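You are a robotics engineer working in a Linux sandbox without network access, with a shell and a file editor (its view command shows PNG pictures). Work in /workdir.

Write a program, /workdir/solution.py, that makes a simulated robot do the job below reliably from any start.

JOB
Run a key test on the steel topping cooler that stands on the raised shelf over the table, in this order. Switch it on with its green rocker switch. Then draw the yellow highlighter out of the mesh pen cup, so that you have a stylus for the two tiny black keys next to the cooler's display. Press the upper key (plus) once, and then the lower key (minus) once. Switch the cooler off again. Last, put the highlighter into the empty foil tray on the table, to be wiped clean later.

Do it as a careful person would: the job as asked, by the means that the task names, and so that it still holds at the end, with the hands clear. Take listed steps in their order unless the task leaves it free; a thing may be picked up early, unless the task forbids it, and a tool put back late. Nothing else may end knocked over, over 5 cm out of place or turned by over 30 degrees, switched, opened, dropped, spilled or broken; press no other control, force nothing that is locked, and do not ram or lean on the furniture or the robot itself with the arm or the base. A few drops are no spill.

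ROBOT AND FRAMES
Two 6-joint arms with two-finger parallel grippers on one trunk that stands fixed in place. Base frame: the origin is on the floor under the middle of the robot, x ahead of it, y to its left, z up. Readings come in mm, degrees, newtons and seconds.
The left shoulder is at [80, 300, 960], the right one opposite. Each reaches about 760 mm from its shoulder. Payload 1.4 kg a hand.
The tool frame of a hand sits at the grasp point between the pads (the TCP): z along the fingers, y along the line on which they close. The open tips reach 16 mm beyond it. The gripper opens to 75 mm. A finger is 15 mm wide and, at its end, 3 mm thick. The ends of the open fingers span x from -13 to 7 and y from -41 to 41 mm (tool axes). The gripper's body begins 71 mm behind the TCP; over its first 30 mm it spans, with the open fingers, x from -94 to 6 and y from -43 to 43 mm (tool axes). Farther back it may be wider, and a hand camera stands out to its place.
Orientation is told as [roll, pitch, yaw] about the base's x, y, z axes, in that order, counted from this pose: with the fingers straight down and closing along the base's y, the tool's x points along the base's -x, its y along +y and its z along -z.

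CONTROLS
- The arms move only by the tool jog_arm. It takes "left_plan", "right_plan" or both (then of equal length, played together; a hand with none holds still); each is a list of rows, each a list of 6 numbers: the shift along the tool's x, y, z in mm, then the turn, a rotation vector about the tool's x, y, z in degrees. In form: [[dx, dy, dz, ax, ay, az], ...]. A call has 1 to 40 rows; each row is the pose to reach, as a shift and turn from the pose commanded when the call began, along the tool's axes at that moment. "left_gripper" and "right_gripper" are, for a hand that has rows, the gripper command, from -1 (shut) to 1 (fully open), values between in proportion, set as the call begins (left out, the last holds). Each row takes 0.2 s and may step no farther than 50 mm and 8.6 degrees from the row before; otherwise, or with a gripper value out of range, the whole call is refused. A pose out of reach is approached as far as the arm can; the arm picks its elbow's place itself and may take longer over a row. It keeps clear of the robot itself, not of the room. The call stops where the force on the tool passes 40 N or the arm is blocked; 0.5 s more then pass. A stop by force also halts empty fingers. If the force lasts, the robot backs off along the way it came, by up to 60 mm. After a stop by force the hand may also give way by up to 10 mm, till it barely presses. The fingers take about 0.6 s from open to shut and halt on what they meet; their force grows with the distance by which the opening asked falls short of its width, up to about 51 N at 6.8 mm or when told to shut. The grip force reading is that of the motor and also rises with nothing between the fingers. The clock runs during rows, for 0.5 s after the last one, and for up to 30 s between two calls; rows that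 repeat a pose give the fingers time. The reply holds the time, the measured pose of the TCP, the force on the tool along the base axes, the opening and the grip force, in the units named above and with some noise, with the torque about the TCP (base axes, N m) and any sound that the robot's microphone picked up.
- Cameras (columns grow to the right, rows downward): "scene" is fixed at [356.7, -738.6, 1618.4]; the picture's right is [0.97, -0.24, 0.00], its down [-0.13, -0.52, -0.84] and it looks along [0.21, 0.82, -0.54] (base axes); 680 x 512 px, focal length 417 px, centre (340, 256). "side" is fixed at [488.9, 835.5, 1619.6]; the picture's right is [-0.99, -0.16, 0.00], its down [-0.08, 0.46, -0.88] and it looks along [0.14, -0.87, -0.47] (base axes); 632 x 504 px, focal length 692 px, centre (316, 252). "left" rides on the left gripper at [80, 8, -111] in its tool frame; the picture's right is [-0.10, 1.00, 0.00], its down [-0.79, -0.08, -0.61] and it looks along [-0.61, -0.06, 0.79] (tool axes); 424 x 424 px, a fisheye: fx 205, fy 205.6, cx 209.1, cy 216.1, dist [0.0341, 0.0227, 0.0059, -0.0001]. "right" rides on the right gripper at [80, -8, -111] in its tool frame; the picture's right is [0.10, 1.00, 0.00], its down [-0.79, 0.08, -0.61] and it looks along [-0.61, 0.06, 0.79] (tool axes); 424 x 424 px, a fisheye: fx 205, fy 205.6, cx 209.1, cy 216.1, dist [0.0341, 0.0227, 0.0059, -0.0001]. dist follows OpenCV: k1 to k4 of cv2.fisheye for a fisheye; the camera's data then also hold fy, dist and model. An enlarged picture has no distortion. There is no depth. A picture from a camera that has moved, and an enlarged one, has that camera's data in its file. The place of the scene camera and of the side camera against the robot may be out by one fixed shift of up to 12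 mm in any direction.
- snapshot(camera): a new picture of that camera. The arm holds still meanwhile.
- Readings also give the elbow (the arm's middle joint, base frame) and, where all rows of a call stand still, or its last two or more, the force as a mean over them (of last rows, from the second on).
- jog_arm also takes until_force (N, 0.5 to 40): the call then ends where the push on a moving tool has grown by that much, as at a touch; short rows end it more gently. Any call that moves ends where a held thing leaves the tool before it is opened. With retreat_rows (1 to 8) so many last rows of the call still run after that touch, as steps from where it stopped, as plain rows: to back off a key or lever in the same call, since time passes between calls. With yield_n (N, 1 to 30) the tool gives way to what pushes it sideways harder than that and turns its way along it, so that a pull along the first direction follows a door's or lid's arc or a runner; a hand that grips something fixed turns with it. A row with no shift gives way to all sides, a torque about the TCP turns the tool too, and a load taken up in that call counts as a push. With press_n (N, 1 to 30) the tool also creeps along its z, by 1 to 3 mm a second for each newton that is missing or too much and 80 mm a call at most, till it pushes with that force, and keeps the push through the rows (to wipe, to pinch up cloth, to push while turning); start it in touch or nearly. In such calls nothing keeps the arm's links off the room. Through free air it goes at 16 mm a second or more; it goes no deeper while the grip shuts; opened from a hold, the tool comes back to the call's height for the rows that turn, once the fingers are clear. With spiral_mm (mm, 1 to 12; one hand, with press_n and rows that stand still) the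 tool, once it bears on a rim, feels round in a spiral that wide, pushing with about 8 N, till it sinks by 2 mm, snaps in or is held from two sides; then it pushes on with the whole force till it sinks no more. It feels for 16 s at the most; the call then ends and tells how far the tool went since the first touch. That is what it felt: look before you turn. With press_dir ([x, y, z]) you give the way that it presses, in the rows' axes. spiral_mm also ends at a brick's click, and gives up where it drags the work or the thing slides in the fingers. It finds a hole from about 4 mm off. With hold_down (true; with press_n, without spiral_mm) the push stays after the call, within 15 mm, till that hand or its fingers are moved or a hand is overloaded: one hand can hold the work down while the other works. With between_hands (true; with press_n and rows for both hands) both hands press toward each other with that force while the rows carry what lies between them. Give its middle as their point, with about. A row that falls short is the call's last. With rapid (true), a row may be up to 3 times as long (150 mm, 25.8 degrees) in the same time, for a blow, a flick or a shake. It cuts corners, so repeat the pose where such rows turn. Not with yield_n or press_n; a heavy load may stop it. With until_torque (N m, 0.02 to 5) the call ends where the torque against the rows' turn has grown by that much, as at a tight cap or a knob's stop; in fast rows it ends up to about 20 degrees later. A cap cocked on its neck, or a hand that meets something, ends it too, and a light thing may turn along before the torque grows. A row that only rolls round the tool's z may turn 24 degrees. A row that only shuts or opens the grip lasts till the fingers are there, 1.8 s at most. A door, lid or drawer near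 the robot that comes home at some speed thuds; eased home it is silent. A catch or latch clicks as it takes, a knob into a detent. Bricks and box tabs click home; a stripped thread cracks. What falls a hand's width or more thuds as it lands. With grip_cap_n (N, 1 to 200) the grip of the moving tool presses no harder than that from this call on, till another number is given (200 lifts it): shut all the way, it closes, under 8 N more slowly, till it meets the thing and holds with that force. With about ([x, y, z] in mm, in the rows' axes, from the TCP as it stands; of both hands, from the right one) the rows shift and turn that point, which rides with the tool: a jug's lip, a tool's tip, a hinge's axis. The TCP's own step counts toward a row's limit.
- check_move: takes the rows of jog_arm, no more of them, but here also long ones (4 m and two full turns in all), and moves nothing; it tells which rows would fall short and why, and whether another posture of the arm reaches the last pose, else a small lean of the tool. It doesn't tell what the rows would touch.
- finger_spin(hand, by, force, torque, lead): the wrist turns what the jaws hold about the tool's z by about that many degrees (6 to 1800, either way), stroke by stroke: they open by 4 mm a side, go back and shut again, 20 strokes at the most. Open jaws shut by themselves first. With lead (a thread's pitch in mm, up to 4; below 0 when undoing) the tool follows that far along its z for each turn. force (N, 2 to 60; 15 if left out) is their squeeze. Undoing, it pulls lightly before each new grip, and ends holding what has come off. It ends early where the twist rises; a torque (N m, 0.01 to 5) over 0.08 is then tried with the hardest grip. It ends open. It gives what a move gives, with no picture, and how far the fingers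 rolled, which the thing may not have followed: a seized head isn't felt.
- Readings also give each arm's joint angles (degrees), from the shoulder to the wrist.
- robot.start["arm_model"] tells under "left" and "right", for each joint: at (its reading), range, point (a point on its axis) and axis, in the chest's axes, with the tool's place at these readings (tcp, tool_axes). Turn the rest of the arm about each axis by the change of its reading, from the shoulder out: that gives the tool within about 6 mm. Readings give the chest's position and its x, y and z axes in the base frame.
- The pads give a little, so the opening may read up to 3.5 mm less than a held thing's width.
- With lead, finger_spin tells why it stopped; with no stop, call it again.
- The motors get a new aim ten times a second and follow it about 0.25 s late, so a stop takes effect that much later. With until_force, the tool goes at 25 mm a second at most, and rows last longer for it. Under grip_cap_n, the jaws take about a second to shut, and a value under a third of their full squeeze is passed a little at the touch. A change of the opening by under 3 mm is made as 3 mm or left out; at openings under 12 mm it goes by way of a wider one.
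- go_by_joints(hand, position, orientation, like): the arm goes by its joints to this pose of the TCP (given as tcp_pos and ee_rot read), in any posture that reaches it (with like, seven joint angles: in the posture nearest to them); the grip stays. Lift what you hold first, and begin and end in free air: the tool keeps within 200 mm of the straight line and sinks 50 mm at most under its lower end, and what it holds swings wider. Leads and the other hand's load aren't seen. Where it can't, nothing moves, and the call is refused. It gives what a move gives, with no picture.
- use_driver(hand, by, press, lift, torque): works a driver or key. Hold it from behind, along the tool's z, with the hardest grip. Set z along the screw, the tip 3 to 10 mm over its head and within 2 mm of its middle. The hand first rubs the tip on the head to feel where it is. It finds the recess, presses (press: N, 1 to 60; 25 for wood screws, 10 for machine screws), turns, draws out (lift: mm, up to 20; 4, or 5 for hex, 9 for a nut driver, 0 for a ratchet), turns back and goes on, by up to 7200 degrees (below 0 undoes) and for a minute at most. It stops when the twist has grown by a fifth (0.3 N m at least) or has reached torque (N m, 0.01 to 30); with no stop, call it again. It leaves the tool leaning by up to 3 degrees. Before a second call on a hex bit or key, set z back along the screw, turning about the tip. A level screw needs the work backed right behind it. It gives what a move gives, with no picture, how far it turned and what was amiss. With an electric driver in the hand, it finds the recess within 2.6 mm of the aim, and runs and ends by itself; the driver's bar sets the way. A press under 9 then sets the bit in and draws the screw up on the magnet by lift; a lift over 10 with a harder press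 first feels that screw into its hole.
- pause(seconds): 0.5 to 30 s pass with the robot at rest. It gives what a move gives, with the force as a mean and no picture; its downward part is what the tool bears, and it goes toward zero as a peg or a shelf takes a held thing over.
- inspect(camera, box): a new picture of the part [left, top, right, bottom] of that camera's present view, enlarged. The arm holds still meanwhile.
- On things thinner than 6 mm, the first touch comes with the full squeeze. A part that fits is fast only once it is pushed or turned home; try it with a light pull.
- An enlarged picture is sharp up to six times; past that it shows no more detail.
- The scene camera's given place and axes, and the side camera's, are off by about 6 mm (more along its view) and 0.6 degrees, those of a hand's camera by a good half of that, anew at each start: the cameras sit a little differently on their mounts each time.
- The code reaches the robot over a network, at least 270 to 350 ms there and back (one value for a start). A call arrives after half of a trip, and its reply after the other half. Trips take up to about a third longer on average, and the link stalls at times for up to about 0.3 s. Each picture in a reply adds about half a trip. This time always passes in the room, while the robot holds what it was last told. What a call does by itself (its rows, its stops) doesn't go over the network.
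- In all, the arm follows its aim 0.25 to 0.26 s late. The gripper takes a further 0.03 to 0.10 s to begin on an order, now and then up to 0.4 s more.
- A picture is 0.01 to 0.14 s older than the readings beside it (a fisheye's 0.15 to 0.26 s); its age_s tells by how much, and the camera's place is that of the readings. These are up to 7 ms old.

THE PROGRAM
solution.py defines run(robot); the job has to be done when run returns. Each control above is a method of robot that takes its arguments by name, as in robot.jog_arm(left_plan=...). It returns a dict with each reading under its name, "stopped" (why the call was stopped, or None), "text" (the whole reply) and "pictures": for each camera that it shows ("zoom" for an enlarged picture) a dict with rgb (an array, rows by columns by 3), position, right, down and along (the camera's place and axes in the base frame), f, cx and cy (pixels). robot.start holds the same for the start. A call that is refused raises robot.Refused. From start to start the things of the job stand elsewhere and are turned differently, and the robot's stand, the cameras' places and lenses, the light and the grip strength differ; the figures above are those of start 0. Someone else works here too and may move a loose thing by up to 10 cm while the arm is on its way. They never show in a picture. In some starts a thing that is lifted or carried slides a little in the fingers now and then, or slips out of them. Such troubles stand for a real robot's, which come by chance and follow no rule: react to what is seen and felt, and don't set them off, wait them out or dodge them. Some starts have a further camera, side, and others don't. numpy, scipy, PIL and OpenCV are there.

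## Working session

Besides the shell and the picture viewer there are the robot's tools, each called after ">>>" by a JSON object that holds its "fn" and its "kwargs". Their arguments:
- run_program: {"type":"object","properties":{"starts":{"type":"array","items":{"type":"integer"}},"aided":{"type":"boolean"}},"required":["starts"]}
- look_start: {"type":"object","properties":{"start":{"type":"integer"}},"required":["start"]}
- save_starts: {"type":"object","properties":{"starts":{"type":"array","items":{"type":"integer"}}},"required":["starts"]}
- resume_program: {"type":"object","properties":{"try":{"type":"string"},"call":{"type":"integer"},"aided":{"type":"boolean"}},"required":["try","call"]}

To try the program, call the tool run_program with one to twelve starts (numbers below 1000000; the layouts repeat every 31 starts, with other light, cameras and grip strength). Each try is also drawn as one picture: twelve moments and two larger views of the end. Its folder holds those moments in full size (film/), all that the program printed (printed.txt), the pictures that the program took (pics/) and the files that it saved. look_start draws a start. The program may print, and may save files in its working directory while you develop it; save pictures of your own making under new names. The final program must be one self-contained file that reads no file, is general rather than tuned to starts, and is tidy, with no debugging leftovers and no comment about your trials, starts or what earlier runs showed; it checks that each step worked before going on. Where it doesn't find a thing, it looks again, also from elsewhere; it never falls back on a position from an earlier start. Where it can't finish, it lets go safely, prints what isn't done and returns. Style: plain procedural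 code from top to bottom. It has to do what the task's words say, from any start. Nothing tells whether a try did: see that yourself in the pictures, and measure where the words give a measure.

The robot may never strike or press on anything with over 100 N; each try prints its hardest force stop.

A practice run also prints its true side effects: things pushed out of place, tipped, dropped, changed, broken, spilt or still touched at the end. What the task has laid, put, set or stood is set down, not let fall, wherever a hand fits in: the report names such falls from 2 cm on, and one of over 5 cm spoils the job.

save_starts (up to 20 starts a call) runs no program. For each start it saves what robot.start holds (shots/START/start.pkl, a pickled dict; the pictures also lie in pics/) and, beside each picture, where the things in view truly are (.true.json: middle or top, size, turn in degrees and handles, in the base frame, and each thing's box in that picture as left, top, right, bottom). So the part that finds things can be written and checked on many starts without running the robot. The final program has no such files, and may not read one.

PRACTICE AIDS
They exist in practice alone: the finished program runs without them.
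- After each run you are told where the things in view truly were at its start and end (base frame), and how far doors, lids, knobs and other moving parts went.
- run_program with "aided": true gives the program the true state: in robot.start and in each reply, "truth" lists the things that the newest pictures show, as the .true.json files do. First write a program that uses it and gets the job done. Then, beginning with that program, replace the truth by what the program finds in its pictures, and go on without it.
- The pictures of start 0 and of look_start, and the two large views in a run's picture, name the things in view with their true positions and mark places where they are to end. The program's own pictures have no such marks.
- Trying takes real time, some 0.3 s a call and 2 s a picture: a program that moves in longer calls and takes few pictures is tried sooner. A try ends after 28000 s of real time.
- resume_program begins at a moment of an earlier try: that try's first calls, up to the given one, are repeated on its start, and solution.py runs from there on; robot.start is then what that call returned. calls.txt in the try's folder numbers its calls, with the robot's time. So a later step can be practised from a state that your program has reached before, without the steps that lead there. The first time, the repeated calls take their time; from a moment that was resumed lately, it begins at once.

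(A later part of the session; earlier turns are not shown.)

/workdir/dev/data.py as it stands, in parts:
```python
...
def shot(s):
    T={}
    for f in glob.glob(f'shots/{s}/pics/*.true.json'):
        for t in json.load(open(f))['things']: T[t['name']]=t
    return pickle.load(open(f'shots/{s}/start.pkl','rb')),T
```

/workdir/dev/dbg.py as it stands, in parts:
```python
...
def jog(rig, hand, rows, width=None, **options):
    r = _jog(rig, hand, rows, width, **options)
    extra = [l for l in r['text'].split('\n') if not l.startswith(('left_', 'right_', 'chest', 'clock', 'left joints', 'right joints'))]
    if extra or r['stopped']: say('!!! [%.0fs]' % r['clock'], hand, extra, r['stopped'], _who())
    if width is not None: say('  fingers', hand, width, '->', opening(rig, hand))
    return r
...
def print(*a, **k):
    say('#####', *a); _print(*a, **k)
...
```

```bash
cd /workdir && cut -c1-220 runs/010_start0/trace.txt | head -230
```

```text
===== get_ready
  [5s] left glide<raise_hands<get_ready<attempt q [-0.  1. 85. 70. 90. -0.] miss [ 0.3 -0.5  1.5] spring [ -6 -72 -10  22  -9 -15]
  [8s] left travel<withdraw<raise_hands<get_ready q [ -0. -35. 118.  17.  90.   0.] miss [-2.8 -1.6  1.9] spring [ 14   5  22 -43  -1 -20]
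  [11s] right glide<raise_hands<get_ready<attempt q [ 0.  0. 88. 66. 91. -0.] miss [-0.4 -0.6  0.6] spring [  6 -70 -29  18  25   6]
  [14s] right travel<withdraw<raise_hands<get_ready q [  0. -35. 118.  17.  90.   0.] miss [-2.   0.8  1.3] spring [-11 -32  62 -86   0 -50]
  [15s] left travel<find_panel<get_ready<attempt q [ -0. -35. 118.  17.  90.   0.] miss [ 1.5  1.1 -4.4] spring [-14  26 -54  32  11 -10]
  pic 0 left find_panel<get_ready<attempt
  pic 1 left sight_panel<find_panel<get_ready<attempt
  pic 2 left sight_panel<find_panel<get_ready<attempt
  [20s] left travel<learn_arm<get_ready<attempt q [-3.  9. 66. 35. 90. -0.] miss [-0.8 -0.8 -0.6] spring [-29  38 -23 -16 -16  17]
  pic 3 left sight_panel<learn_arm<get_ready<attempt
  pic 4 left sight_panel<learn_arm<get_ready<attempt
  [26s] left travel<learn_arm<get_ready<attempt q [-16.  16. 102. -22.  57.  57.] miss [0.2 1.3 2.4] spring [-19  58  36 -24 -47  17]
  pic 5 left sight_panel<learn_arm<get_ready<attempt
  pic 6 left sight_panel<learn_arm<get_ready<attempt
  [30s] left travel<learn_arm<get_ready<attempt q [ -9.  14.  96. -30.  84.  91.] miss [ 1.6 -0.3 -6.3] spring [ 10 -54 -62 -51  11  33]
  pic 7 left sight_panel<learn_arm<get_ready<attempt
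  [37s] left travel<learn_arm<get_ready<attempt q [ 10.  16.  92. -24. 123. -73.] miss [-1.   0.4  0.1] spring [ 12  70 -68   2   2 -39]
  pic 8 left sight_panel<learn_arm<get_ready<attempt
  [42s] left travel<learn_arm<get_ready<attempt q [ -3.  15.  97. -33.  90.   0.] miss [ 0.9 -0.4 -2.5] spring [-34 -63  49 -84 -56  41]
  pic 9 left sight_panel<learn_arm<get_ready<attempt
  [46s] left travel<withdraw<get_ready<attempt q [ -0. -35. 118.  17.  90.   0.] miss [ 0.7 -3.1  4.5] spring [-26 -32  32 108 -23  13]
  [50s] right travel<learn_arm<get_ready<attempt q [40. 19. 53. 38. 90. -0.] miss [-1.8  1.7 -0.6] spring [-20  90 -92  63 -22 -21]
  pic 10 right sight_panel<learn_arm<get_ready<attempt
  pic 11 right sight_panel<learn_arm<get_ready<attempt
  [56s] right travel<learn_arm<get_ready<attempt q [ 52.  24.  91. -19. 122. -57.] miss [ 1.3  0.6 -3. ] spring [15 56 21 -7 55 -7]
  pic 12 right sight_panel<learn_arm<get_ready<attempt
  pic 13 right sight_panel<learn_arm<get_ready<attempt
  [61s] right travel<learn_arm<get_ready<attempt q [ 46.  23.  84. -27.  96. -91.] miss [ 0.  -0.2 -3.5] spring [-28 -44 -95 -71 -65 -15]
  pic 14 right sight_panel<learn_arm<get_ready<attempt
  pic 15 right sight_panel<learn_arm<get_ready<attempt
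  [68s] right travel<learn_arm<get_ready<attempt q [ 28.  25.  80. -21.  58.  73.] miss [-0.  -0.4  1. ] spring [-15  64 -37 -17 -17  39]
  pic 16 right sight_panel<learn_arm<get_ready<attempt
  pic 17 right sight_panel<learn_arm<get_ready<attempt
  [74s] right travel<learn_arm<get_ready<attempt q [ 40.  23.  85. -30.  90.   0.] miss [ 0.8  0.5 -3.7] spring [  8 -67  33 -83  21 -39]
  pic 18 right sight_panel<learn_arm<get_ready<attempt
  pic 19 right sight_panel<learn_arm<get_ready<attempt
  [79s] right travel<withdraw<clear_hands<get_ready q [  0. -35. 118.  17.  90.   0.] miss [-2.  -0.2  4.5] spring [-40   5  31  41 -15  29]
  pic 20 scene find_pen<get_ready<attempt
  pic 21 scene find_pen<get_ready<attempt
    fit_pen 1 [-0.  -1.8  0.1  0.   1.2 -3.2] 2.5 1.00 [614.4  52.5 914.1] tilt 18
    fit_pen 1 [-0.3  0.8  0.6  7.  -0.2  1.6] 5.3 1.00 [635.2 120.4 857.8] tilt 97
    fit_pen 1 [-1.9  1.1 -1.5 -1.2 -5.3 17.7] 20.7 0.97 [632.7 113.9 863.9] tilt 85
  pic 22 scene find_tray<get_ready<attempt
    tray [ 697.9 -119.6   24.4] moved [-11.9 -74.2  19.5] 0.67
  pic 23 scene sight_tray<find_tray<get_ready<attempt
    tray [ 695.9 -118.8   22.9] moved [-1.5  1.5 -1.5] 0.85
panel [ 780.8  343.4 1249.2    0.     0.     4.9] 11 [(array([ 1.6, -0. , -0.3, -4. , -2.1, -2.5]), array([ 3.5, -1.9,  6.1, -0.1, -0. ,  0.1]), 4), (array([-1.3,  0.6, -0. ,  1.6,  1.2, -8.1]), array([-1.3, -1.2,  4. , 
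===== switch True
  fingers left 0 -> 0.0
  [90s] left travel<press<switch<attempt q [ -6.  34.  66. -24.  95.  89.] miss [-0.9  1.9 -0.1] spring [  -6   76 -106  -14   28    6]
  pic 24 left sight_panel<press<switch<attempt
  [94s] left glide<press<switch<attempt q [ -6.  43.  51. -19.  95.  89.] miss [-1.4 -0.3  2. ] spring [ -12  105 -132  109   13   -5]
  pic 25 left sight_panel<press<switch<attempt
  [96s] left press<switch<attempt q [ -5.  46.  50. -23.  99.  90.] miss [-1.5  3.5  4. ] spring [ 29  98 -85 -16  47  21]
  pic 26 left sight_panel<press<switch<attempt
  [98s] left press<switch<attempt q [ -5.  46.  49. -23.  98.  90.] miss [-0.9  0.1  2.1] spring [  24  103 -102   15    0   23]
  pic 27 left sight_panel<press<switch<attempt
  [100s] left press<switch<attempt q [ -5.  46.  49. -24.  98.  90.] miss [ 1.  -1.3 -0.9] spring [ 10  82 -55  30  26 -12]
  pic 28 left sight_panel<press<switch<attempt
    stroke None miss [3.8 0.5 1.6] drift [ 0.1  1.1 -0. ]
!!! [104s] left ['heard: click', 'stops so far: 1, the hardest at 40 N', 'stopped in row 2 (left hand): the force on the tool passed its limit at 40 N (the readings are from after the stop); the commanded pose is now the
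##### Setback: the arm was stopped
!!! [107s] left ['stops so far: 1, the hardest at 40 N'] None command<follow
  [107s] left glide<back_off<attempt q [ -2.  33.  78. -43. 104.  89.] miss [ 2.9 -0.1 -6. ] spring [ 18 -81  49 -75  29 -57]
!!! [112s] left ['stops so far: 1, the hardest at 40 N'] None command<follow
  [112s] left travel<withdraw<back_off<attempt q [ -0. -35. 118.  17.  90.   0.] miss [-1.7 -1.6  1.3] spring [-18 -10   9  84 -32 -46]
!!! [113s] left ['stops so far: 1, the hardest at 40 N'] None set_fingers<switch<attempt
  fingers left 0 -> 0.0
!!! [117s] left ['stops so far: 1, the hardest at 40 N'] None command<follow
  [117s] left travel<press<switch<attempt q [ -6.  34.  66. -24.  95.  89.] miss [-0.7 -0.8 -0.5] spring [ -24  119 -118  -93   21   62]
  pic 29 left sight_panel<press<switch<attempt
!!! [121s] left ['stops so far: 1, the hardest at 40 N'] None command<follow
  [121s] left glide<press<switch<attempt q [ -6.  43.  51. -18.  95.  89.] miss [ 1.2  1.2 -0.7] spring [-17  71 -37   3   9  41]
  pic 30 left sight_panel<press<switch<attempt
!!! [123s] left ['stops so far: 1, the hardest at 40 N'] None command<follow
  [123s] left press<switch<attempt q [ -5.  45.  49. -21.  98.  89.] miss [-0.2  4.9 -0.2] spring [ 32  83 -72 -62   8  34]
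  pic 31 left sight_panel<press<switch<attempt
!!! [125s] left ['stops so far: 1, the hardest at 40 N'] None command<follow
  [125s] left press<switch<attempt q [ -5.  46.  49. -22.  97.  90.] miss [-0.4 -0.   1.3] spring [ 19  86 -70 -41 -22  26]
  pic 32 left sight_panel<press<switch<attempt
!!! [128s] left ['stops so far: 1, the hardest at 40 N'] None command<press<switch
    stroke None miss [ 5.7  0.1 -1.5] drift [ 0.4 -0.6 -0.8]
!!! [129s] left ['stops so far: 2, the hardest at 40 N', 'stopped in row 2 (left hand): the force on the tool passed its limit at 40 N (the readings are from after the stop); the commanded pose is now the measured one'] 
##### Setback: the arm was stopped
!!! [133s] left ['stops so far: 2, the hardest at 40 N'] None command<follow
  [133s] left glide<back_off<attempt q [ -2.  32.  79. -41. 103.  90.] miss [ 2.  -0.1 -4.7] spring [ 21 -88  15   0  29 -44]
!!! [137s] left ['stops so far: 2, the hardest at 40 N'] None command<follow
  [137s] left travel<withdraw<back_off<attempt q [ -0. -35. 118.  17.  90.   0.] miss [-0.3 -1.4  6.4] spring [-30 -58  87  41 -70 -28]
!!! [139s] left ['stops so far: 2, the hardest at 40 N'] None set_fingers<switch<attempt
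  fingers left 0 -> 0.0
!!! [143s] left ['stops so far: 2, the hardest at 40 N'] None command<follow
  [143s] left travel<press<switch<attempt q [ -6.  34.  66. -24.  95.  89.] miss [ 2.   2.  -5.1] spring [  -5   56  -47 -108   23   55]
  pic 33 left sight_panel<press<switch<attempt
!!! [146s] left ['stops so far: 2, the hardest at 40 N'] None command<follow
  [146s] left glide<press<switch<attempt q [ -6.  43.  52. -19.  96.  89.] miss [-0.6  0.6  0.6] spring [  0  88 -58  -8  23  17]
  pic 34 left sight_panel<press<switch<attempt
!!! [148s] left ['stops so far: 2, the hardest at 40 N'] None command<follow
  [148s] left press<switch<attempt q [ -5.  46.  50. -23.  99.  90.] miss [-0.4  2.3 -0.5] spring [ 13  92 -97 -43   4  16]
  pic 35 left sight_panel<press<switch<attempt
!!! [150s] left ['stops so far: 2, the hardest at 40 N'] None command<follow
  [150s] left press<switch<attempt q [ -4.  46.  50. -24.  99.  90.] miss [0.1 1.  1.2] spring [ 13  68 -43 -50   1  31]
  pic 36 left sight_panel<press<switch<attempt
!!! [152s] left ['stops so far: 3, the hardest at 40 N', 'stopped in row 2 (left hand): the force on the tool passed its limit at 40 N (the readings are from after the stop); the commanded pose is now the measured one'] 
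##### Setback: the arm was stopped
!!! [156s] left ['stops so far: 3, the hardest at 40 N'] None command<follow
  [156s] left glide<back_off<attempt q [ -3.  33.  78. -42. 103.  90.] miss [ 1.3  0.8 -3.4] spring [ 28 -77  56 -86  49 -37]
!!! [160s] left ['stops so far: 3, the hardest at 40 N'] None command<follow
  [160s] left travel<withdraw<back_off<attempt q [ -0. -35. 118.  17.  90.   0.] miss [-0.2 -0.5  4.6] spring [ 31 -48  75  58 -18 -50]
!!! [162s] left ['stops so far: 3, the hardest at 40 N'] None set_fingers<switch<attempt
  fingers left 0 -> 0.0
  pic 37 scene find_pen<take_stylus<switch<attempt
  pic 38 scene find_pen<take_stylus<switch<attempt
    fit_pen 1 [-0.2 -1.2 -0.5  0.   1.1 -3.2] 2.4 1.00 [614.5  53.  913.6] tilt 18
    fit_pen 1 [ 0.1  0.5  1.4  7.  -0.2  1.9] 5.0 1.00 [635.3 120.8 857.5] tilt 97
    fit_pen 1 [-1.4  0.6 -1.9 -1.1 -5.4 18.3] 21.2 0.97 [632.7 114.6 863.4] tilt 85
!!! [165s] left ['stops so far: 3, the hardest at 40 N'] None set_fingers<pick_up<take_stylus<switch
  fingers left 75 -> 74.9
!!! [168s] left ['stops so far: 3, the hardest at 40 N'] None command<follow
  [168s] left travel<aim_camera<pick_up<take_stylus q [ 15.  40.  46.  54.  61. -30.] miss [-3.  -0.3 -3. ] spring [  14  128 -192   65  -35  -36]
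  pic 39 left view_pen<pick_up<take_stylus<switch
!!! [173s] left ['stops so far: 3, the hardest at 40 N'] None command<follow
  [173s] left travel<aim_camera<pick_up<take_stylus q [ 39.  31.  66.  38. 127.  31.] miss [-0.5 -1.5 -3.8] spring [ 10 -47 -30  18  56  22]
  pic 40 left view_pen<pick_up<take_stylus<switch
    fit_pen 2 [-3.6 -2.6 -0.5 -3.4  0.8 14. ] 41.0 0.83 [604.3  35.5 914.6] tilt 18
    fit_pen 2 [  2.9   1.8  13.8 -17.5  -4.1 -30.1] 95.0 0.46 [601.2  30.3 916.3] tilt 17
    fit_pen 2 [  2.2 -17.8  19.4  -8.8  -1.1  22.2] 201.5 0.04 [584.4  44.1 942.3] tilt 82
!!! [175s] left ['stops so far: 3, the hardest at 40 N'] None command<follow
  [175s] left travel<pick_up<take_stylus<switch q [ 37.  29.  80.  22. 124.  26.] miss [-1.1 -0.9 -2.1] spring [-27 -68   6 -32 -35 -24]
!!! [177s] left ['stops so far: 3, the hardest at 40 N'] None set_fingers<close_on_pen<pick_up<take_stylus
  fingers left 32.0 -> 32.3
!!! [178s] left ['stops so far: 3, the hardest at 40 N'] None command<follow
  [178s] left glide<close_on_pen<pick_up<take_stylus q [ 37.  29.  81.  20. 124.  26.] miss [0.9 0.5 3.3] spring [ -14  -67   90 -105   28  -10]
  pic 41 left view_pen<close_on_pen<pick_up<take_stylus
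    fit_pen 3 [-2.4 -1.8 -1.2 -0.2  0.  -0.9] 54.9 0.80 [606.8  37.5 914.2] tilt 18
!!! [182s] left ['stops so far: 3, the hardest at 40 N'] None command<follow
  [182s] left glide<close_on_pen<pick_up<take_stylus q [ 35.  33.  78.  18. 122.  23.] miss [ 2.3 -2.   1.2] spring [-22  64 -44 -58 -44 -34]
  pic 42 left view_pen<close_on_pen<pick_up<take_stylus
    fit_pen 3 [-0.9 -0.1 -0.2 -0.1 -0.1  1.2] 53.5 0.81 [607.7  37.6 914.3] tilt 18
!!! [185s] left ['stops so far: 3, the hardest at 40 N'] None command<follow
  [185s] left glide<close_on_pen<pick_up<take_stylus q [ 33.  40.  71.  18. 121.  23.] miss [-0.2 -0.6 -2.3] spring [-19  49 -42  20  -7  -8]
  pic 43 left view_pen<close_on_pen<pick_up<take_stylus
    fit_pen 3 [-0.1  0.2  0.8  0.1 -0.  -1.2] 69.0 0.68 [607.5  37.4 915.1] tilt 18
!!! [187s] left ['stops so far: 3, the hardest at 40 N'] None command<follow
  [187s] left glide<close_on_pen<pick_up<take_stylus q [ 33.  39.  72.  17. 120.  22.] miss [ 0.4 -0.1 -3.4] spring [ -22 -118   93  -92  -40  -35]
  pic 44 left view_pen<close_on_pen<pick_up<take_stylus
    fit_pen 3 [-0.7  0.1 -1.3 -0.  -0.   0.1] 68.1 0.70 [608.6  37.4 914.1] tilt 18
!!! [190s] left ['stops so far: 3, the hardest at 40 N'] None set_fingers<close_on_pen<pick_up<take_stylus
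  fingers left 0 -> 13.2
!!! [193s] left ['stops so far: 3, the hardest at 40 N'] None command<follow
  [193s] left glide<pick_up<take_stylus<switch q [ 34.  39.  48.  42. 121.  23.] miss [ 0.7  1.3 -1.4] spring [ 34  48 -47  21  63  36]
  pic 45 left view_pen<measure_grasp<pick_up
    fit_pen 1 [-1.1  0.2 -1.3 -0.4  1.1 -0.1] 7.4 0.94 [ 595.7   38.4 1022.6] tilt 18
    grasp [27.4 -0.2 37.8] slant -141.3 ends [-9.5 -0.6 -8.2] [64.3  0.2 83.9] w 13.2
!!! [199s] left ['stops so far: 3, the hardest at 40 N'] None command<follow
  [199s] left travel<press<switch<attempt q [-12.  15.  83. -15.  44. -78.] miss [ 0.2  0.3 -4. ] spring [-18  55  16 -52 -31 -40]
  pic 46 left view_pen<measure_grasp<press
    fit_pen 1 [ 4.3 -0.3 -2.1  0.2 -1.6  0.1] 7.7 0.93 [ 674.6  339.  1253.2] tilt 89
    grasp [32.   0.3 36.8] slant -139.7 ends [-6.1  0.4 -8.2] [70.2  0.1 81.8] w 13.2
  pic 47 left sight_panel<press<switch<attempt
!!! [203s] left ['stops so far: 3, the hardest at 40 N'] None command<follow
  [203s] left glide<press<switch<attempt q [-12.  22.  75. -15.  42. -78.] miss [-0.   2.1 -2.7] spring [  3  56 -48 -55 -26 -25]
  pic 48 left view_pen<measure_grasp<press
    fit_pen 1 [ 0.5 -0.4 -2.7  0.5  2.8  0.1] 8.2 0.94 [ 705.1  339.7 1253.9] tilt 90
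    grasp [34.2  0.4 38.5] slant -142.6 ends [-1.7  0.9 -8.3] [70.1 -0.1 85.4] w 13.2
  pic 49 left sight_panel<press<switch<attempt
!!! [206s] left ['stops so far: 3, the hardest at 40 N'] None command<follow
  [206s] left press<switch<attempt q [-12.  23.  74. -16.  44. -80.] miss [0.7 0.1 0.1] spring [ 18  45 -21 -98  25 -20]
  pic 50 left view_pen<measure_grasp<press
    fit_pen 1 [ 1.8 -0.5  6.2  0.1 -3.2 -0.1] 10.1 0.92 [ 707.   339.8 1255.9] tilt 92
    grasp [31.9  0.5 32.5] slant -139.3 ends [ -6.6   0.6 -12.3] [70.3  0.4 77.2] w 13.2
  pic 51 left sight_panel<press<switch<attempt
!!! [209s] left ['stops so far: 3, the hardest at 40 N'] None command<follow
  [209s] left press<switch<attempt q [-11.  25.  74. -18.  45. -81.] miss [ 0.4  0.2 -1.8] spring [  26   42   -6 -163   46  -44]
  pic 52 left view_pen<measure_grasp<press
    fit_pen 1 [-1.7 -0.4 -5.1  0.4  2.8  0.1] 9.7 0.91 [ 718.9  331.9 1253.2] tilt 92
    grasp [33.9  0.4 37.5] slant -142.1 ends [-2.4  0.8 -9. ] [70.1 -0.1 84. ] w 13.2
  pic 53 left sight_panel<press<switch<attempt
!!! [212s] left ['stops so far: 3, the hardest at 40 N'] None command<follow
  [212s] left press<switch<attempt q [-11.  24.  74. -16.  44. -80.] miss [-0.3 -0.8 -2.5] spring [-26 -80  -2 -31 -30  27]
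  pic 54 left view_pen<measure_grasp<press
    fit_pen 1 [-0.9 -0.3  1.7  0.2 -2.5  0. ] 9.1 0.91 [ 710.7  334.7 1254.3] tilt 91
    grasp [32.2  0.3 36.7] slant -139.6 ends [-6.1  0.5 -8.2] [70.4  0.1 81.7] w 13.2
  pic 55 left sight_panel<press<switch<attempt
!!! [215s] left ['stops so far: 3, the hardest at 40 N'] None command<follow
  [215s] left press<switch<attempt q [-11.  24.  74. -16.  45. -80.] miss [-0.1 -0.9  1.3] spring [ 14  47 -20 -79  36 -44]
  pic 56 left view_pen<measure_grasp<press
    fit_pen 1 [ 0.8 -0.4 -0.   0.3  0.8  0.1] 7.4 0.94 [ 712.7  336.2 1257.8] tilt 92
    grasp [32.8  0.4 36.2] slant -140.5 ends [-4.8  0.7 -9.3] [70.4  0.  81.7] w 13.2
  pic 57 left sight_panel<press<switch<attempt
##### Setback: the stylus doesn't come to its place
!!! [219s] left ['stops so far: 3, the hardest at 40 N'] None command<follow
  [219s] left glide<back_off<attempt q [-17.  14.  88. -23.  39. -79.] miss [-0.3 -0.3  2.1] spring [-30 -80  20 -73 -44  62]
!!! [221s] left ['stops so far: 3, the hardest at 40 N'] None command<follow
  [221s] left travel<press<switch<attempt q [-12.  15.  84. -17.  44. -79.] miss [ 0.7 -0.9 -2.1] spring [  1  41 -25 -48  12  16]
  pic 58 left view_pen<measure_grasp<press
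    fit_pen 1 [ 0.3 -0.5 -2.1  0.5  2.5  0.2] 8.9 0.92 [ 675.3  333.8 1255.2] tilt 90
    grasp [34.4  0.5 37.6] slant -142.9 ends [-1.2  1.  -9.4] [69.9 -0.  84.7] w 13.2
  pic 59 left sight_panel<press<switch<attempt
!!! [225s] left ['stops so far: 3, the hardest at 40 N'] None command<follow
  [225s] left glide<press<switch<attempt q [-10.  21.  76. -14.  47. -79.] miss [-0.5  1.6 -1.8] spring [ 30  51 -70   1  48 -62]
  pic 60 left view_pen<measure_grasp<press
    fit_pen 1 [-0.3 -0.3  1.7  0.3 -1.9  0. ] 7.8 0.93 [ 702.2  334.2 1254.7] tilt 90
    grasp [33.1  0.3 36.4] slant -141.0 ends [-4.   0.7 -9.4] [70.3  0.  82.3] w 13.2
  pic 61 left sight_panel<press<switch<attempt
!!! [228s] left ['stops so far: 3, the hardest at 40 N'] None command<follow
  [228s] left press<switch<attempt q [-10.  23.  76. -18.  49. -80.] miss [-0.1  0.3  1.5] spring [ 20  50 -33 -89  24 -36]
  pic 62 left view_pen<measure_grasp<press
    fit_pen 1 [-0.3 -0.4 -0.3  0.3 -0.2  0. ] 6.9 0.95 [ 713.1  332.3 1257. ] tilt 93
    grasp [33.1  0.4 36.8] slant -140.8 ends [-4.2  0.7 -8.9] [70.3  0.1 82.6] w 13.2
  pic 63 left sight_panel<press<switch<attempt
!!! [230s] left ['stops so far: 3, the hardest at 40 N'] None command<press<switch
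    stroke None miss [ 5.8  0.1 -1.9] drift [ 1.3 -0.1  3.1]
!!! [232s] left ['stops so far: 3, the hardest at 40 N'] None command<press<switch
    stroke 7 miss [ 5.8  0.1 -1.9] drift [ 5.7 -0.3 -1.9]
!!! [233s] left ['stops so far: 3, the hardest at 40 N'] None command<press<switch
    stroke 10 miss [ 5.8  0.1 -1.9] drift [ 6.5 -0.8  3.4]
!!! [234s] left ['stops so far: 3, the hardest at 40 N'] None command<press<switch
    stroke 13 miss [ 5.8  0.1 -1.9] drift [ 7.  -1.8  7.7]
!!! [237s] left ['stops so far: 3, the hardest at 40 N'] None command<press<switch
    stroke 13 miss [ 5.8  0.1 -1.9] drift [ 5.6 -2.5 -1.6]
!!! [240s] left ['stops so far: 3, the hardest at 40 N'] None command<follow
  [240s] left glide<press<switch<attempt q [-10.  13.  88. -21.  49. -80.] miss [-0.4 -0.2  1.7] spring [-28 -78  16  18 -35  38]
  pic 64 left display_lit<switch<attempt
===== take_stylus
===== press_key [ -4.  -29.5 -39.3]
!!! [242s] left ['stops so far: 3, the hardest at 40 N'] None command<follow
  [242s] left travel<press<press_key<attempt q [ -8.  14.  92. -16.  48. -90.] miss [ 0.3 -1.3  1.5] spring [ 15  37  58 -11  -8 -62]
  pic 65 left view_pen<measure_grasp<press
    fit_pen 1 [ 1.5 -0.5  1.2  0.2  0.8  0.1] 14.8 0.84 [ 674.7  304.6 1213.5] tilt 90
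```

View /workdir/runs/010_start0/film.png

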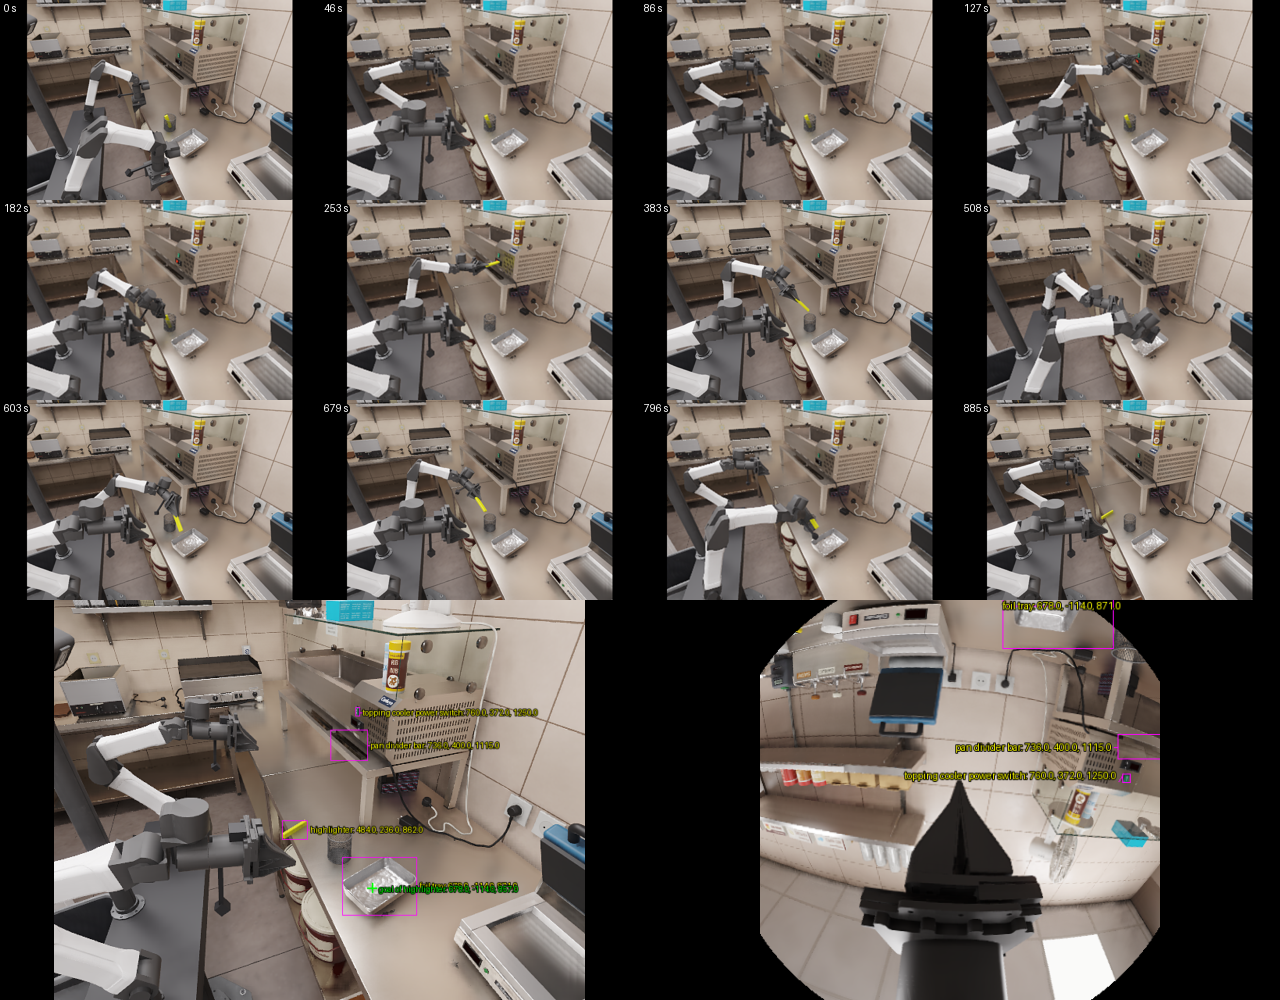

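```bash
cd /workdir && sed -i "s/'left joints', 'right joints'))/'left joints', 'right joints', 'stops so far'))/" dev/dbg.py && grep -E "=====|#####|stroke|heard|^panel|grasp \[" runs/010_start13/trace.txt | cut -c1-300 | head -90
```

```text
===== get_ready
panel [ 796.1  247.7 1251.1    0.     0.    -5.4] 11 [(array([ 0.5,  0.4, -0.2,  2.7,  0.9, -1.1]), array([-1.2,  3.8,  1. , -0.3,  0. ,  0.1]), 4), (array([-0.4, -0.4,  0.9,  2.6, -1.4,  0.4]), array([ 2.2, -3.2, -5. ,  0.3, -0.2, -0.1]), 3)]
===== switch True
    stroke None miss [6.5 0.4 1. ] drift [-0.9 -2.4 -1.5]
    stroke 7 miss [6.5 0.4 1. ] drift [ 0.2 -2.2 -0.9]
    stroke 10 miss [6.5 0.4 1. ] drift [ 1.7 -1.  -2. ]
    stroke 13 miss [6.5 0.4 1. ] drift [ 2.5 -1.5 -1.4]
    stroke 16 miss [6.5 0.4 1. ] drift [ 3.8 -1.6 -3.7]
    stroke 19 miss [6.5 0.4 1. ] drift [ 5.5 -1.1 -6.6]
    stroke 19 miss [6.5 0.4 1. ] drift [  3.4   0.7 -12.5]
##### Setback: the rocker didn't flip
    stroke None miss [ 6.4 -0.   1.5] drift [-1.8 -0.5 -1.4]
    stroke 7 miss [ 6.4 -0.   1.5] drift [ 0.5 -0.1 -2.9]
    stroke 10 miss [ 6.4 -0.   1.5] drift [ 1.2 -0.8 -3.5]
    stroke 13 miss [ 6.4 -0.   1.5] drift [ 2.6  0.2 -4.3]
    stroke 16 miss [ 6.4 -0.   1.5] drift [ 3.5 -0.5 -5.1]
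    stroke 16 miss [ 6.4 -0.   1.5] drift [  3.9   2.7 -16.6]
##### Setback: the rocker didn't flip
    stroke None miss [ 5.7 -0.8  1.7] drift [-1.4 -1.8 -2.3]
    stroke 7 miss [ 5.7 -0.8  1.7] drift [ 0.4 -2.1 -2.6]
    stroke 10 miss [ 5.7 -0.8  1.7] drift [ 1.6 -1.3 -3.6]
    stroke 13 miss [ 5.7 -0.8  1.7] drift [ 2.4 -2.  -3.1]
    stroke 16 miss [ 5.7 -0.8  1.7] drift [ 2.7 -2.1 -3.6]
    stroke 19 miss [ 5.7 -0.8  1.7] drift [ 4.7 -1.6 -5.9]
    stroke 19 miss [ 5.7 -0.8  1.7] drift [  3.1   1.2 -14.5]
##### Setback: the rocker didn't flip
    grasp [28.6  0.2 35.7] slant -140.4 ends [-9.  -0.2 -9.7] [66.3  0.5 81.1] w 13.1
    grasp [28.9 -0.2 35.6] slant -141.0 ends [ -8.3  -0.7 -10.2] [66.1  0.2 81.5] w 13.1
    grasp [28.8 -0.2 35.8] slant -140.5 ends [-8.7 -0.7 -9.7] [66.3  0.2 81.3] w 12.9
    grasp [28.7 -0.3 36.2] slant -140.4 ends [-8.9 -0.7 -9.2] [66.3  0.1 81.7] w 12.9
    stroke None miss [6.6 0.5 0.5] drift [ 3.3  0.4 -3.3]
    stroke 7 miss [6.6 0.5 0.5] drift [ 5.8  0.  -4.7]
    stroke 10 miss [6.6 0.5 0.5] drift [ 6.2  0.4 -4.7]
    stroke 13 miss [6.6 0.5 0.5] drift [ 6.4  0.4 -4.6]
    stroke 16 miss [6.6 0.5 0.5] drift [ 6.8  0.9 -5.1]
    stroke 16 miss [6.6 0.5 0.5] drift [ 5.1 -0.1 -4. ]
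##### Setback: the rocker didn't flip
    grasp [28.4 -0.3 36.8] slant -140.1 ends [-9.5 -0.6 -8.4] [66.3 -0.  82.1] w 12.9
    grasp [29.7 -0.3 35.1] slant -141.8 ends [ -6.8  -0.6 -11.3] [66.1  0.  81.5] w 12.9
    grasp [28.9 -0.3 35.6] slant -140.7 ends [ -8.5  -0.7 -10. ] [66.3 -0.  81.2] w 12.9
    grasp [29.1 -0.3 35.4] slant -141.1 ends [ -8.   -0.7 -10.5] [66.2  0.  81.3] w 12.9
    grasp [29.1 -0.3 35.5] slant -140.9 ends [ -8.1  -0.7 -10.3] [66.3  0.  81.2] w 12.9
    grasp [28.7 -0.3 35.8] slant -140.3 ends [-9.  -0.7 -9.6] [66.4  0.  81.2] w 12.9
    stroke None miss [ 4.8 -0.7  1.2] drift [ 2.8  0.1 -1.9]
    stroke 7 miss [ 4.8 -0.7  1.2] drift [ 5.4  1.5 -1.2]
    stroke 10 miss [ 4.8 -0.7  1.2] drift [ 6.   1.4 -1.3]
    stroke 13 miss [ 4.8 -0.7  1.2] drift [ 6.3  1.7 -1.6]
    stroke 16 miss [ 4.8 -0.7  1.2] drift [ 6.4  2.1 -1.8]
    stroke 19 miss [ 4.8 -0.7  1.2] drift [ 6.9  2.5 -2.3]
!!! [264s] left ['heard: click'] None command<press<switch
    stroke 22 miss [ 4.8 -0.7  1.2] drift [ 7.9  7.1 12.4]
    stroke 22 miss [ 4.8 -0.7  1.2] drift [ 5.6  3.5 -1.6]
===== take_stylus
===== press_key [ -4.  -29.5 -39.3]
    grasp [32.3  0.4 34.7] slant -145.5 ends [ -1.1   0.9 -13.9] [65.7 -0.1 83.4] w 12.9
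    grasp [33.5  0.4 35.7] slant -147.1 ends [  1.5   1.  -13.9] [65.6 -0.2 85.2] w 12.9
    grasp [32.6  0.5 34.3] slant -146.0 ends [ -0.4   1.  -14.5] [65.6  0.  83.2] w 12.9
    grasp [32.2  0.4 34.5] slant -145.3 ends [ -1.4   0.8 -14. ] [65.8 -0.  83. ] w 12.9
    stroke None miss [ 4.8 -1.3  1.3] drift [ 2.1 -0.8 -0.2]
    stroke 7 miss [ 4.8 -1.3  1.3] drift [ 4.6 -1.5 -0.1]
!!! [290s] left ['heard: click'] None command<press<press_key
    stroke 10 miss [ 4.8 -1.3  1.3] drift [ 6.2 -1.8 -0.4]
    stroke 10 miss [ 4.8 -1.3  1.3] drift [ 5.  -2.2 -1. ]
===== press_key [ -4.  -29.5 -58.3]
    grasp [31.9  0.4 35.3] slant -144.9 ends [ -2.    0.8 -13. ] [65.7  0.1 83.6] w 12.9
    grasp [32.1  0.5 33.7] slant -145.2 ends [ -1.5   0.9 -14.8] [65.8  0.  82.1] w 12.9
    grasp [32.4  0.5 34. ] slant -145.6 ends [ -1.    0.8 -14.7] [65.7  0.1 82.6] w 12.9
    stroke None miss [ 5.7 -1.8 -0.9] drift [ 2.4 -0.6  0.8]
    stroke 7 miss [ 5.7 -1.8 -0.9] drift [ 4.4 -0.6  1.9]
!!! [309s] left ['heard: click'] None command<press<press_key
    stroke 10 miss [ 5.7 -1.8 -0.9] drift [ 5.9 -0.6  1.2]
    stroke 10 miss [ 5.7 -1.8 -0.9] drift [4.8 0.5 2.6]
===== switch False
    grasp [31.5  0.3 35.1] slant -144.4 ends [ -2.8   0.7 -12.9] [65.9 -0.  83. ] w 12.9
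    grasp [32.8  0.4 37.6] slant -146.1 ends [ -0.1   0.8 -11.4] [65.7 -0.1 86.6] w 12.9
    grasp [33.7  0.4 39.4] slant -147.2 ends [  1.8   0.8 -10.2] [65.6 -0.1 89.1] w 12.9
    stroke None miss [ 2.9 -0.7  0.3] drift [ 2.7 -0.6  1.5]
    stroke 7 miss [ 2.9 -0.7  0.3] drift [5.7 0.  0.4]
    stroke 10 miss [ 2.9 -0.7  0.3] drift [ 7.7 -0.1  4.2]
    stroke 13 miss [ 2.9 -0.7  0.3] drift [ 9.4 -0.1  4.3]
!!! [330s] left ['heard: click'] None command<press<switch
    stroke 16 miss [ 2.9 -0.7  0.3] drift [11.8 -0.4  3. ]
    stroke 16 miss [ 2.9 -0.7  0.3] drift [ 7.  -1.4 -5. ]
===== put_in_tray
    grasp [28.3 -0.  32.5] slant -139.6 ends [ -9.9  -0.1 -12.4] [66.6  0.1 77.4] w 12.9
    grasp [-0.3  0.1  8.3] slant -74.8 ends [-57.3  -0.4  23.8] [56.6  0.5 -7.2] w 23.0
    grasp [-0.2  0.3  8.2] slant -74.4 ends [-57.   -0.2  24.1] [56.7  0.7 -7.7] w 23.0
===== clear_hands
```

```bash
cd /workdir && grep -E "=====|#####|stroke|heard|^panel" runs/010_start1/trace.txt | cut -c1-300 | head -60
```

```text
===== get_ready
panel [ 756.1 -411.3 1251.     0.     0.   -47.7] 11 [(array([ 0.8,  0. , -0.1, -1.4,  1.4,  1.5]), array([ 1.7, -1. , -0.8,  0.4, -0.1, -0.1]), 4), (array([ 0.1,  0.3, -0.6,  0.2,  0.7, -0.9]), array([ 0.4, -3.3,  6.9, -0.1,  0. , -0. ]), 3)]
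===== switch True
##### Setback: the panel is hidden
##### Setback: the panel is hidden
##### Setback: the panel is hidden
    stroke None miss [ 4.3 -0.3 -1.4] drift [ 3.5 -1.1  2. ]
    stroke 7 miss [ 4.3 -0.3 -1.4] drift [ 7.6 -0.2  0.3]
    stroke 10 miss [ 4.3 -0.3 -1.4] drift [10.6 -1.4 -0.9]
    stroke 13 miss [ 4.3 -0.3 -1.4] drift [11.7  0.4 -2.1]
    stroke 13 miss [ 4.3 -0.3 -1.4] drift [ 5.   1.6 -4.6]
##### Setback: the rocker didn't flip
    stroke None miss [4.9 0.6 0.7] drift [ 2.7 -1.6  0.8]
    stroke 7 miss [4.9 0.6 0.7] drift [ 7.4 -0.7 -0.9]
    stroke 10 miss [4.9 0.6 0.7] drift [10.1 -1.2 -2.8]
    stroke 13 miss [4.9 0.6 0.7] drift [12.  -0.2 -2.7]
    stroke 13 miss [4.9 0.6 0.7] drift [ 4.5  0.6 -3.6]
##### Setback: the rocker didn't flip
    stroke None miss [4.8 1.1 0.8] drift [ 2.3  0.2 -3.4]
    stroke 7 miss [4.8 1.1 0.8] drift [ 6.3  0.2 -3.3]
    stroke 10 miss [4.8 1.1 0.8] drift [10.8 -0.9 -6.6]
    stroke 10 miss [4.8 1.1 0.8] drift [ 3.5  2.4 -7.5]
##### Setback: the rocker didn't flip
    stroke None miss [ 4.8 -1.2 -1.6] drift [ 1.6 -1.4  0.3]
    stroke 7 miss [ 4.8 -1.2 -1.6] drift [ 4.9 -1.5  0.1]
    stroke 10 miss [ 4.8 -1.2 -1.6] drift [ 8.9 -2.   4.5]
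    stroke 13 miss [ 4.8 -1.2 -1.6] drift [10.  -1.6  3.1]
    stroke 16 miss [ 4.8 -1.2 -1.6] drift [10.4 -0.8  3.2]
    stroke 19 miss [ 4.8 -1.2 -1.6] drift [10.9 -0.8  3.3]
    stroke 22 miss [ 4.8 -1.2 -1.6] drift [11.2 -0.7  3.6]
    stroke 22 miss [ 4.8 -1.2 -1.6] drift [3.2 1.6 3.5]
##### Setback: the rocker didn't flip
    stroke None miss [ 4.6 -0.7  1.8] drift [ 2.9 -0.9  2. ]
    stroke 7 miss [ 4.6 -0.7  1.8] drift [7.2 0.4 3.3]
    stroke 10 miss [ 4.6 -0.7  1.8] drift [ 9.5 -1.   3.2]
    stroke 13 miss [ 4.6 -0.7  1.8] drift [9.8 0.2 4.2]
    stroke 16 miss [ 4.6 -0.7  1.8] drift [10.   0.3  4.2]
    stroke 19 miss [ 4.6 -0.7  1.8] drift [11.1  0.8  4.7]
    stroke 19 miss [ 4.6 -0.7  1.8] drift [ 4.2  0.6 -0.3]
##### Setback: the rocker didn't flip
===== let_go
##### Not done: switch the cooler on, draw the highlighter, press plus, press minus, switch the cooler off, put the highlighter into the tray, take the hands away
```

```bash
cd /workdir && cat dev/data.py && python3 -c "
import sys; sys.path.insert(0,'dev')
from data import shot
for s in (0,1,4,13):
    st,t=shot(s)
    print(s,{k:(v.get('middle') or v.get('top'),v.get('turn')) for k,v in t.items() if 'switch' in k or 'high' in k or 'tray' in k})
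print(t['topping cooler power switch'] if 'topping cooler power switch' in t else t.keys())
"; grep ^panel runs/010_start*/trace.txt; cut -c1-200 runs/010_start4/trace.txt | head -60; ls runs/010_start0
```

```text
import json,glob,pickle,numpy as np
def shot(s):
    T={}
    for f in glob.glob(f'shots/{s}/pics/*.true.json'):
        for t in json.load(open(f))['things']: T[t['name']]=t
    return pickle.load(open(f'shots/{s}/start.pkl','rb')),T
0 {'topping cooler power switch': (None, None), 'highlighter': (None, None), 'foil tray': (None, None)}
1 {'topping cooler power switch': (None, None), 'highlighter': (None, None), 'foil tray': (None, None)}
4 {'topping cooler power switch': (None, None), 'highlighter': (None, None), 'foil tray': (None, None)}
13 {'topping cooler power switch': (None, None), 'highlighter': (None, None), 'foil tray': (None, None)}
{'name': 'topping cooler power switch', 'centre': [806.0, 249.0, 1250.0], 'handles': [[803.0, 249.0, 1249.0]], 'moves': 'turns', 'axis': [0.09, 1.0, 0.0], 'pivot': [807.0, 249.0, 1250.0], 'now': -7.0, 'shut_open': [-7.0, 7.0]}
runs/010_start0/trace.txt:panel [ 780.8  343.4 1249.2    0.     0.     4.9] 11 [(array([ 1.6, -0. , -0.3, -4. , -2.1, -2.5]), array([ 3.5, -1.9,  6.1, -0.1, -0. ,  0.1]), 4), (array([-1.3,  0.6, -0. ,  1.6,  1.2, -8.1]), array([-1.3, -1.2,  4. ,  0.2, -0.1, -0.1]), 3)]
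runs/010_start1/trace.txt:panel [ 756.1 -411.3 1251.     0.     0.   -47.7] 11 [(array([ 0.8,  0. , -0.1, -1.4,  1.4,  1.5]), array([ 1.7, -1. , -0.8,  0.4, -0.1, -0.1]), 4), (array([ 0.1,  0.3, -0.6,  0.2,  0.7, -0.9]), array([ 0.4, -3.3,  6.9, -0.1,  0. , -0. ]), 3)]
runs/010_start13/trace.txt:panel [ 796.1  247.7 1251.1    0.     0.    -5.4] 11 [(array([ 0.5,  0.4, -0.2,  2.7,  0.9, -1.1]), array([-1.2,  3.8,  1. , -0.3,  0. ,  0.1]), 4), (array([-0.4, -0.4,  0.9,  2.6, -1.4,  0.4]), array([ 2.2, -3.2, -5. ,  0.3, -0.2, -0.1]), 3)]
runs/010_start4/trace.txt:panel [ 396.9  762.4 1251.4    0.     0.    41.4] 40 [(array([-0. , -0.6,  0.4,  1.6,  1. ,  2.1]), array([ 2.7,  0.2,  0.3, -0.2,  0.1,  0.1]), 24), (array([ 0.,  0.,  0., -0.,  0.,  0.]), array([-0.,  0.,  0.,  0.,  0., -0.]), 0)]
===== get_ready
  [5s] left glide<raise_hands<get_ready<attempt q [ 0.  0. 88. 66. 91. -0.] miss [-0.6  0.8  1.1] spring [ 18 -70 -16   4  21  23]
  [8s] left travel<withdraw<raise_hands<get_ready q [ -0. -35. 118.  17.  90.   0.] miss [-3.7  1.6  3. ] spring [ 29   7  62 -96  20  40]
  [10s] right glide<raise_hands<get_ready<attempt q [ 0.  0. 88. 66. 90. -0.] miss [-1.8  0.4 -0. ] spring [ -14  -17 -101   57  -13    4]
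  [13s] right travel<withdraw<raise_hands<get_ready q [  0. -35. 118.  17.  90.   0.] miss [ 0.1  0.6 -2.6] spring [-21 -22 -12  -5 -10  10]
  [15s] left travel<find_panel<get_ready<attempt q [ -0. -35. 118.  17.  90.   0.] miss [ 0.3  1.1 -2.7] spring [ 61  59  25 -69  71  32]
  pic 0 left find_panel<get_ready<attempt
  [17s] right travel<find_panel<get_ready<attempt q [  0. -35. 118.  17.  90.   0.] miss [ 2.1 -1.6 -3.5] spring [ -15   21 -108   82  -12   -9]
  pic 1 right find_panel<get_ready<attempt
  [20s] left travel<find_panel<get_ready<attempt q [-45. -35. 118.  17.  90.   0.] miss [-0.5 -1.4 -2.1] spring [ -22   40 -131   89   23   23]
  pic 2 left find_panel<get_ready<attempt
  pic 3 left sight_panel<find_panel<get_ready<attempt
  pic 4 left sight_panel<find_panel<get_ready<attempt
  [25s] left travel<learn_arm<get_ready<attempt q [-48. -23.  93.  40.  90.  -0.] miss [ 2.7  0.4 -2.9] spring [ -67   71 -190  166  -39  -47]
  pic 5 left sight_panel<learn_arm<get_ready<attempt
  pic 6 left sight_panel<learn_arm<get_ready<attempt
  [30s] left travel<learn_arm<get_ready<attempt q [-68. -16. 133. -21.  50.  56.] miss [-2.1  2.7  0. ] spring [ -8  65  41 -73 -35  29]
  pic 7 left sight_panel<learn_arm<get_ready<attempt
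  [33s] left travel<learn_arm<get_ready<attempt q [-58. -19. 127. -29.  80.  92.] miss [2.5 2.1 3. ] spring [ 36 -73 -49  -8  50  23]
  pic 8 left sight_panel<learn_arm<get_ready<attempt
  [41s] left travel<learn_arm<get_ready<attempt q [-28. -16. 124. -25. 130. -74.] miss [ 3.1  0.3 -2.8] spring [ 19   6 -37  32  34 -38]
  pic 9 left sight_panel<learn_arm<get_ready<attempt
  [45s] left travel<learn_arm<get_ready<attempt q [-48. -19. 129. -32.  90.   0.] miss [ 0.4  0.3 -0.8] spring [-52 -52  39 -29 -91  34]
  pic 10 left sight_panel<learn_arm<get_ready<attempt
  [50s] left travel<withdraw<get_ready<attempt q [ -0. -35. 118.  17.  90.   0.] miss [-1.1 -2.3  0.6] spring [  18    2 -104  112    6  -11]
  [54s] right travel<learn_arm<get_ready<attempt q [ 56.  12.  98. -25.  56.  73.] miss [-3.  -1.5  4.8] spring [  2 103 -87 -63 -23  39]
  pic 11 right sight_panel<learn_arm<get_ready<attempt
##### Setback: the panel could not be measured
  [60s] right travel<withdraw<back_off<attempt q [  0. -35. 118.  17.  90.   0.] miss [-3.7 -0.   0.1] spring [-33  45  -6  10 -25 -34]
  [64s] left travel<find_panel<get_ready<attempt q [ -0. -35. 118.  17.  90.   0.] miss [-0.5  1.7 -0.8] spring [-40  30 -77  57 -23  17]
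  pic 12 left find_panel<get_ready<attempt
  [66s] right travel<find_panel<get_ready<attempt q [  0. -35. 118.  17.  90.   0.] miss [ 2.  -0.9 -0.7] spring [-16  13 -40 -78 -32 -45]
  pic 13 right find_panel<get_ready<attempt
  [69s] left travel<find_panel<get_ready<attempt q [-45. -35. 118.  17.  90.   0.] miss [-2.9  1.5 -2.1] spring [ 45  61 -11 -20  55  25]
  pic 14 left find_panel<get_ready<attempt
  pic 15 left sight_panel<find_panel<get_ready<attempt
  pic 16 left sight_panel<find_panel<get_ready<attempt
  [74s] left travel<learn_arm<get_ready<attempt q [-49. -23.  93.  40.  90.  -0.] miss [-0.9 -1.5 -0.1] spring [   4   85 -136   99   29   37]
  pic 17 left sight_panel<learn_arm<get_ready<attempt
  pic 18 left sight_panel<learn_arm<get_ready<attempt
  [80s] left travel<learn_arm<get_ready<attempt q [-69. -17. 134. -20.  50.  56.] miss [1.5 0.  0.1] spring [ -43   70   46 -107  -64   62]
  pic 19 left sight_panel<learn_arm<get_ready<attempt
  [83s] left travel<learn_arm<get_ready<attempt q [-59. -20. 128. -28.  80.  92.] miss [-0.8  0.2  5.2] spring [ 40 -20 -59 -55  38  31]
  pic 20 left sight_panel<learn_arm<get_ready<attempt
  [91s] left travel<learn_arm<get_ready<attempt q [-28. -16. 125. -25. 131. -74.] miss [ 2.6  0.8 -2.8] spring [ 30  23 -40  -2  48 -57]
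  pic 21 left sight_panel<learn_arm<get_ready<attempt
  [95s] left travel<learn_arm<get_ready<attempt q [-49. -20. 129. -31.  90.   0.] miss [0.2 0.9 0.2] spring [-28 -37  48 -63 -59  29]
  pic 22 left sight_panel<learn_arm<get_ready<attempt
  [99s] left travel<withdraw<get_ready<attempt q [ -0. -35. 118.  17.  90.   0.] miss [-1.8 -4.2  1.4] spring [-39  21 -78  45 -40 -20]
  [104s] right travel<learn_arm<get_ready<attempt q [ 56.  12.  97. -25.  56.  73.] miss [-3.1 -1.7  3.4] spring [-10 105 -88 -73 -37  24]
  pic 23 right sight_panel<learn_arm<get_ready<attempt
##### Setback: the panel could not be measured
  [110s] right travel<withdraw<back_off<attempt q [  0. -35. 118.  17.  90.   0.] miss [ 0.  -1.8  0.6] spring [101 -12  58 -29 176 -17]
  [113s] left travel<find_panel<get_ready<attempt q [ -0. -35. 118.  17.  90.   0.] miss [2.1 1.7 1. ] spring [  3  -4 -40 -38  39  26]
  pic 24 left find_panel<get_ready<attempt
  [115s] right travel<find_panel<get_ready<attempt q [  0. -35. 118.  17.  90.   0.] miss [ 1.1 -1.6  1.2] spring [ 22 -28  64 -62  37   7]
  pic 25 right find_panel<get_ready<attempt
  [119s] left travel<find_panel<get_ready<attempt q [-45. -35. 118.  17.  90.   0.] miss [ 0.5  0.7 -2.8] spring [-35 -32  41  15  -4  19]
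  pic 26 left find_panel<get_ready<attempt
  pic 27 left sight_panel<find_panel<get_ready<attempt
calls.txt
film
film.png
log.pkl
pics
printed.txt
solution.py
trace.txt
```

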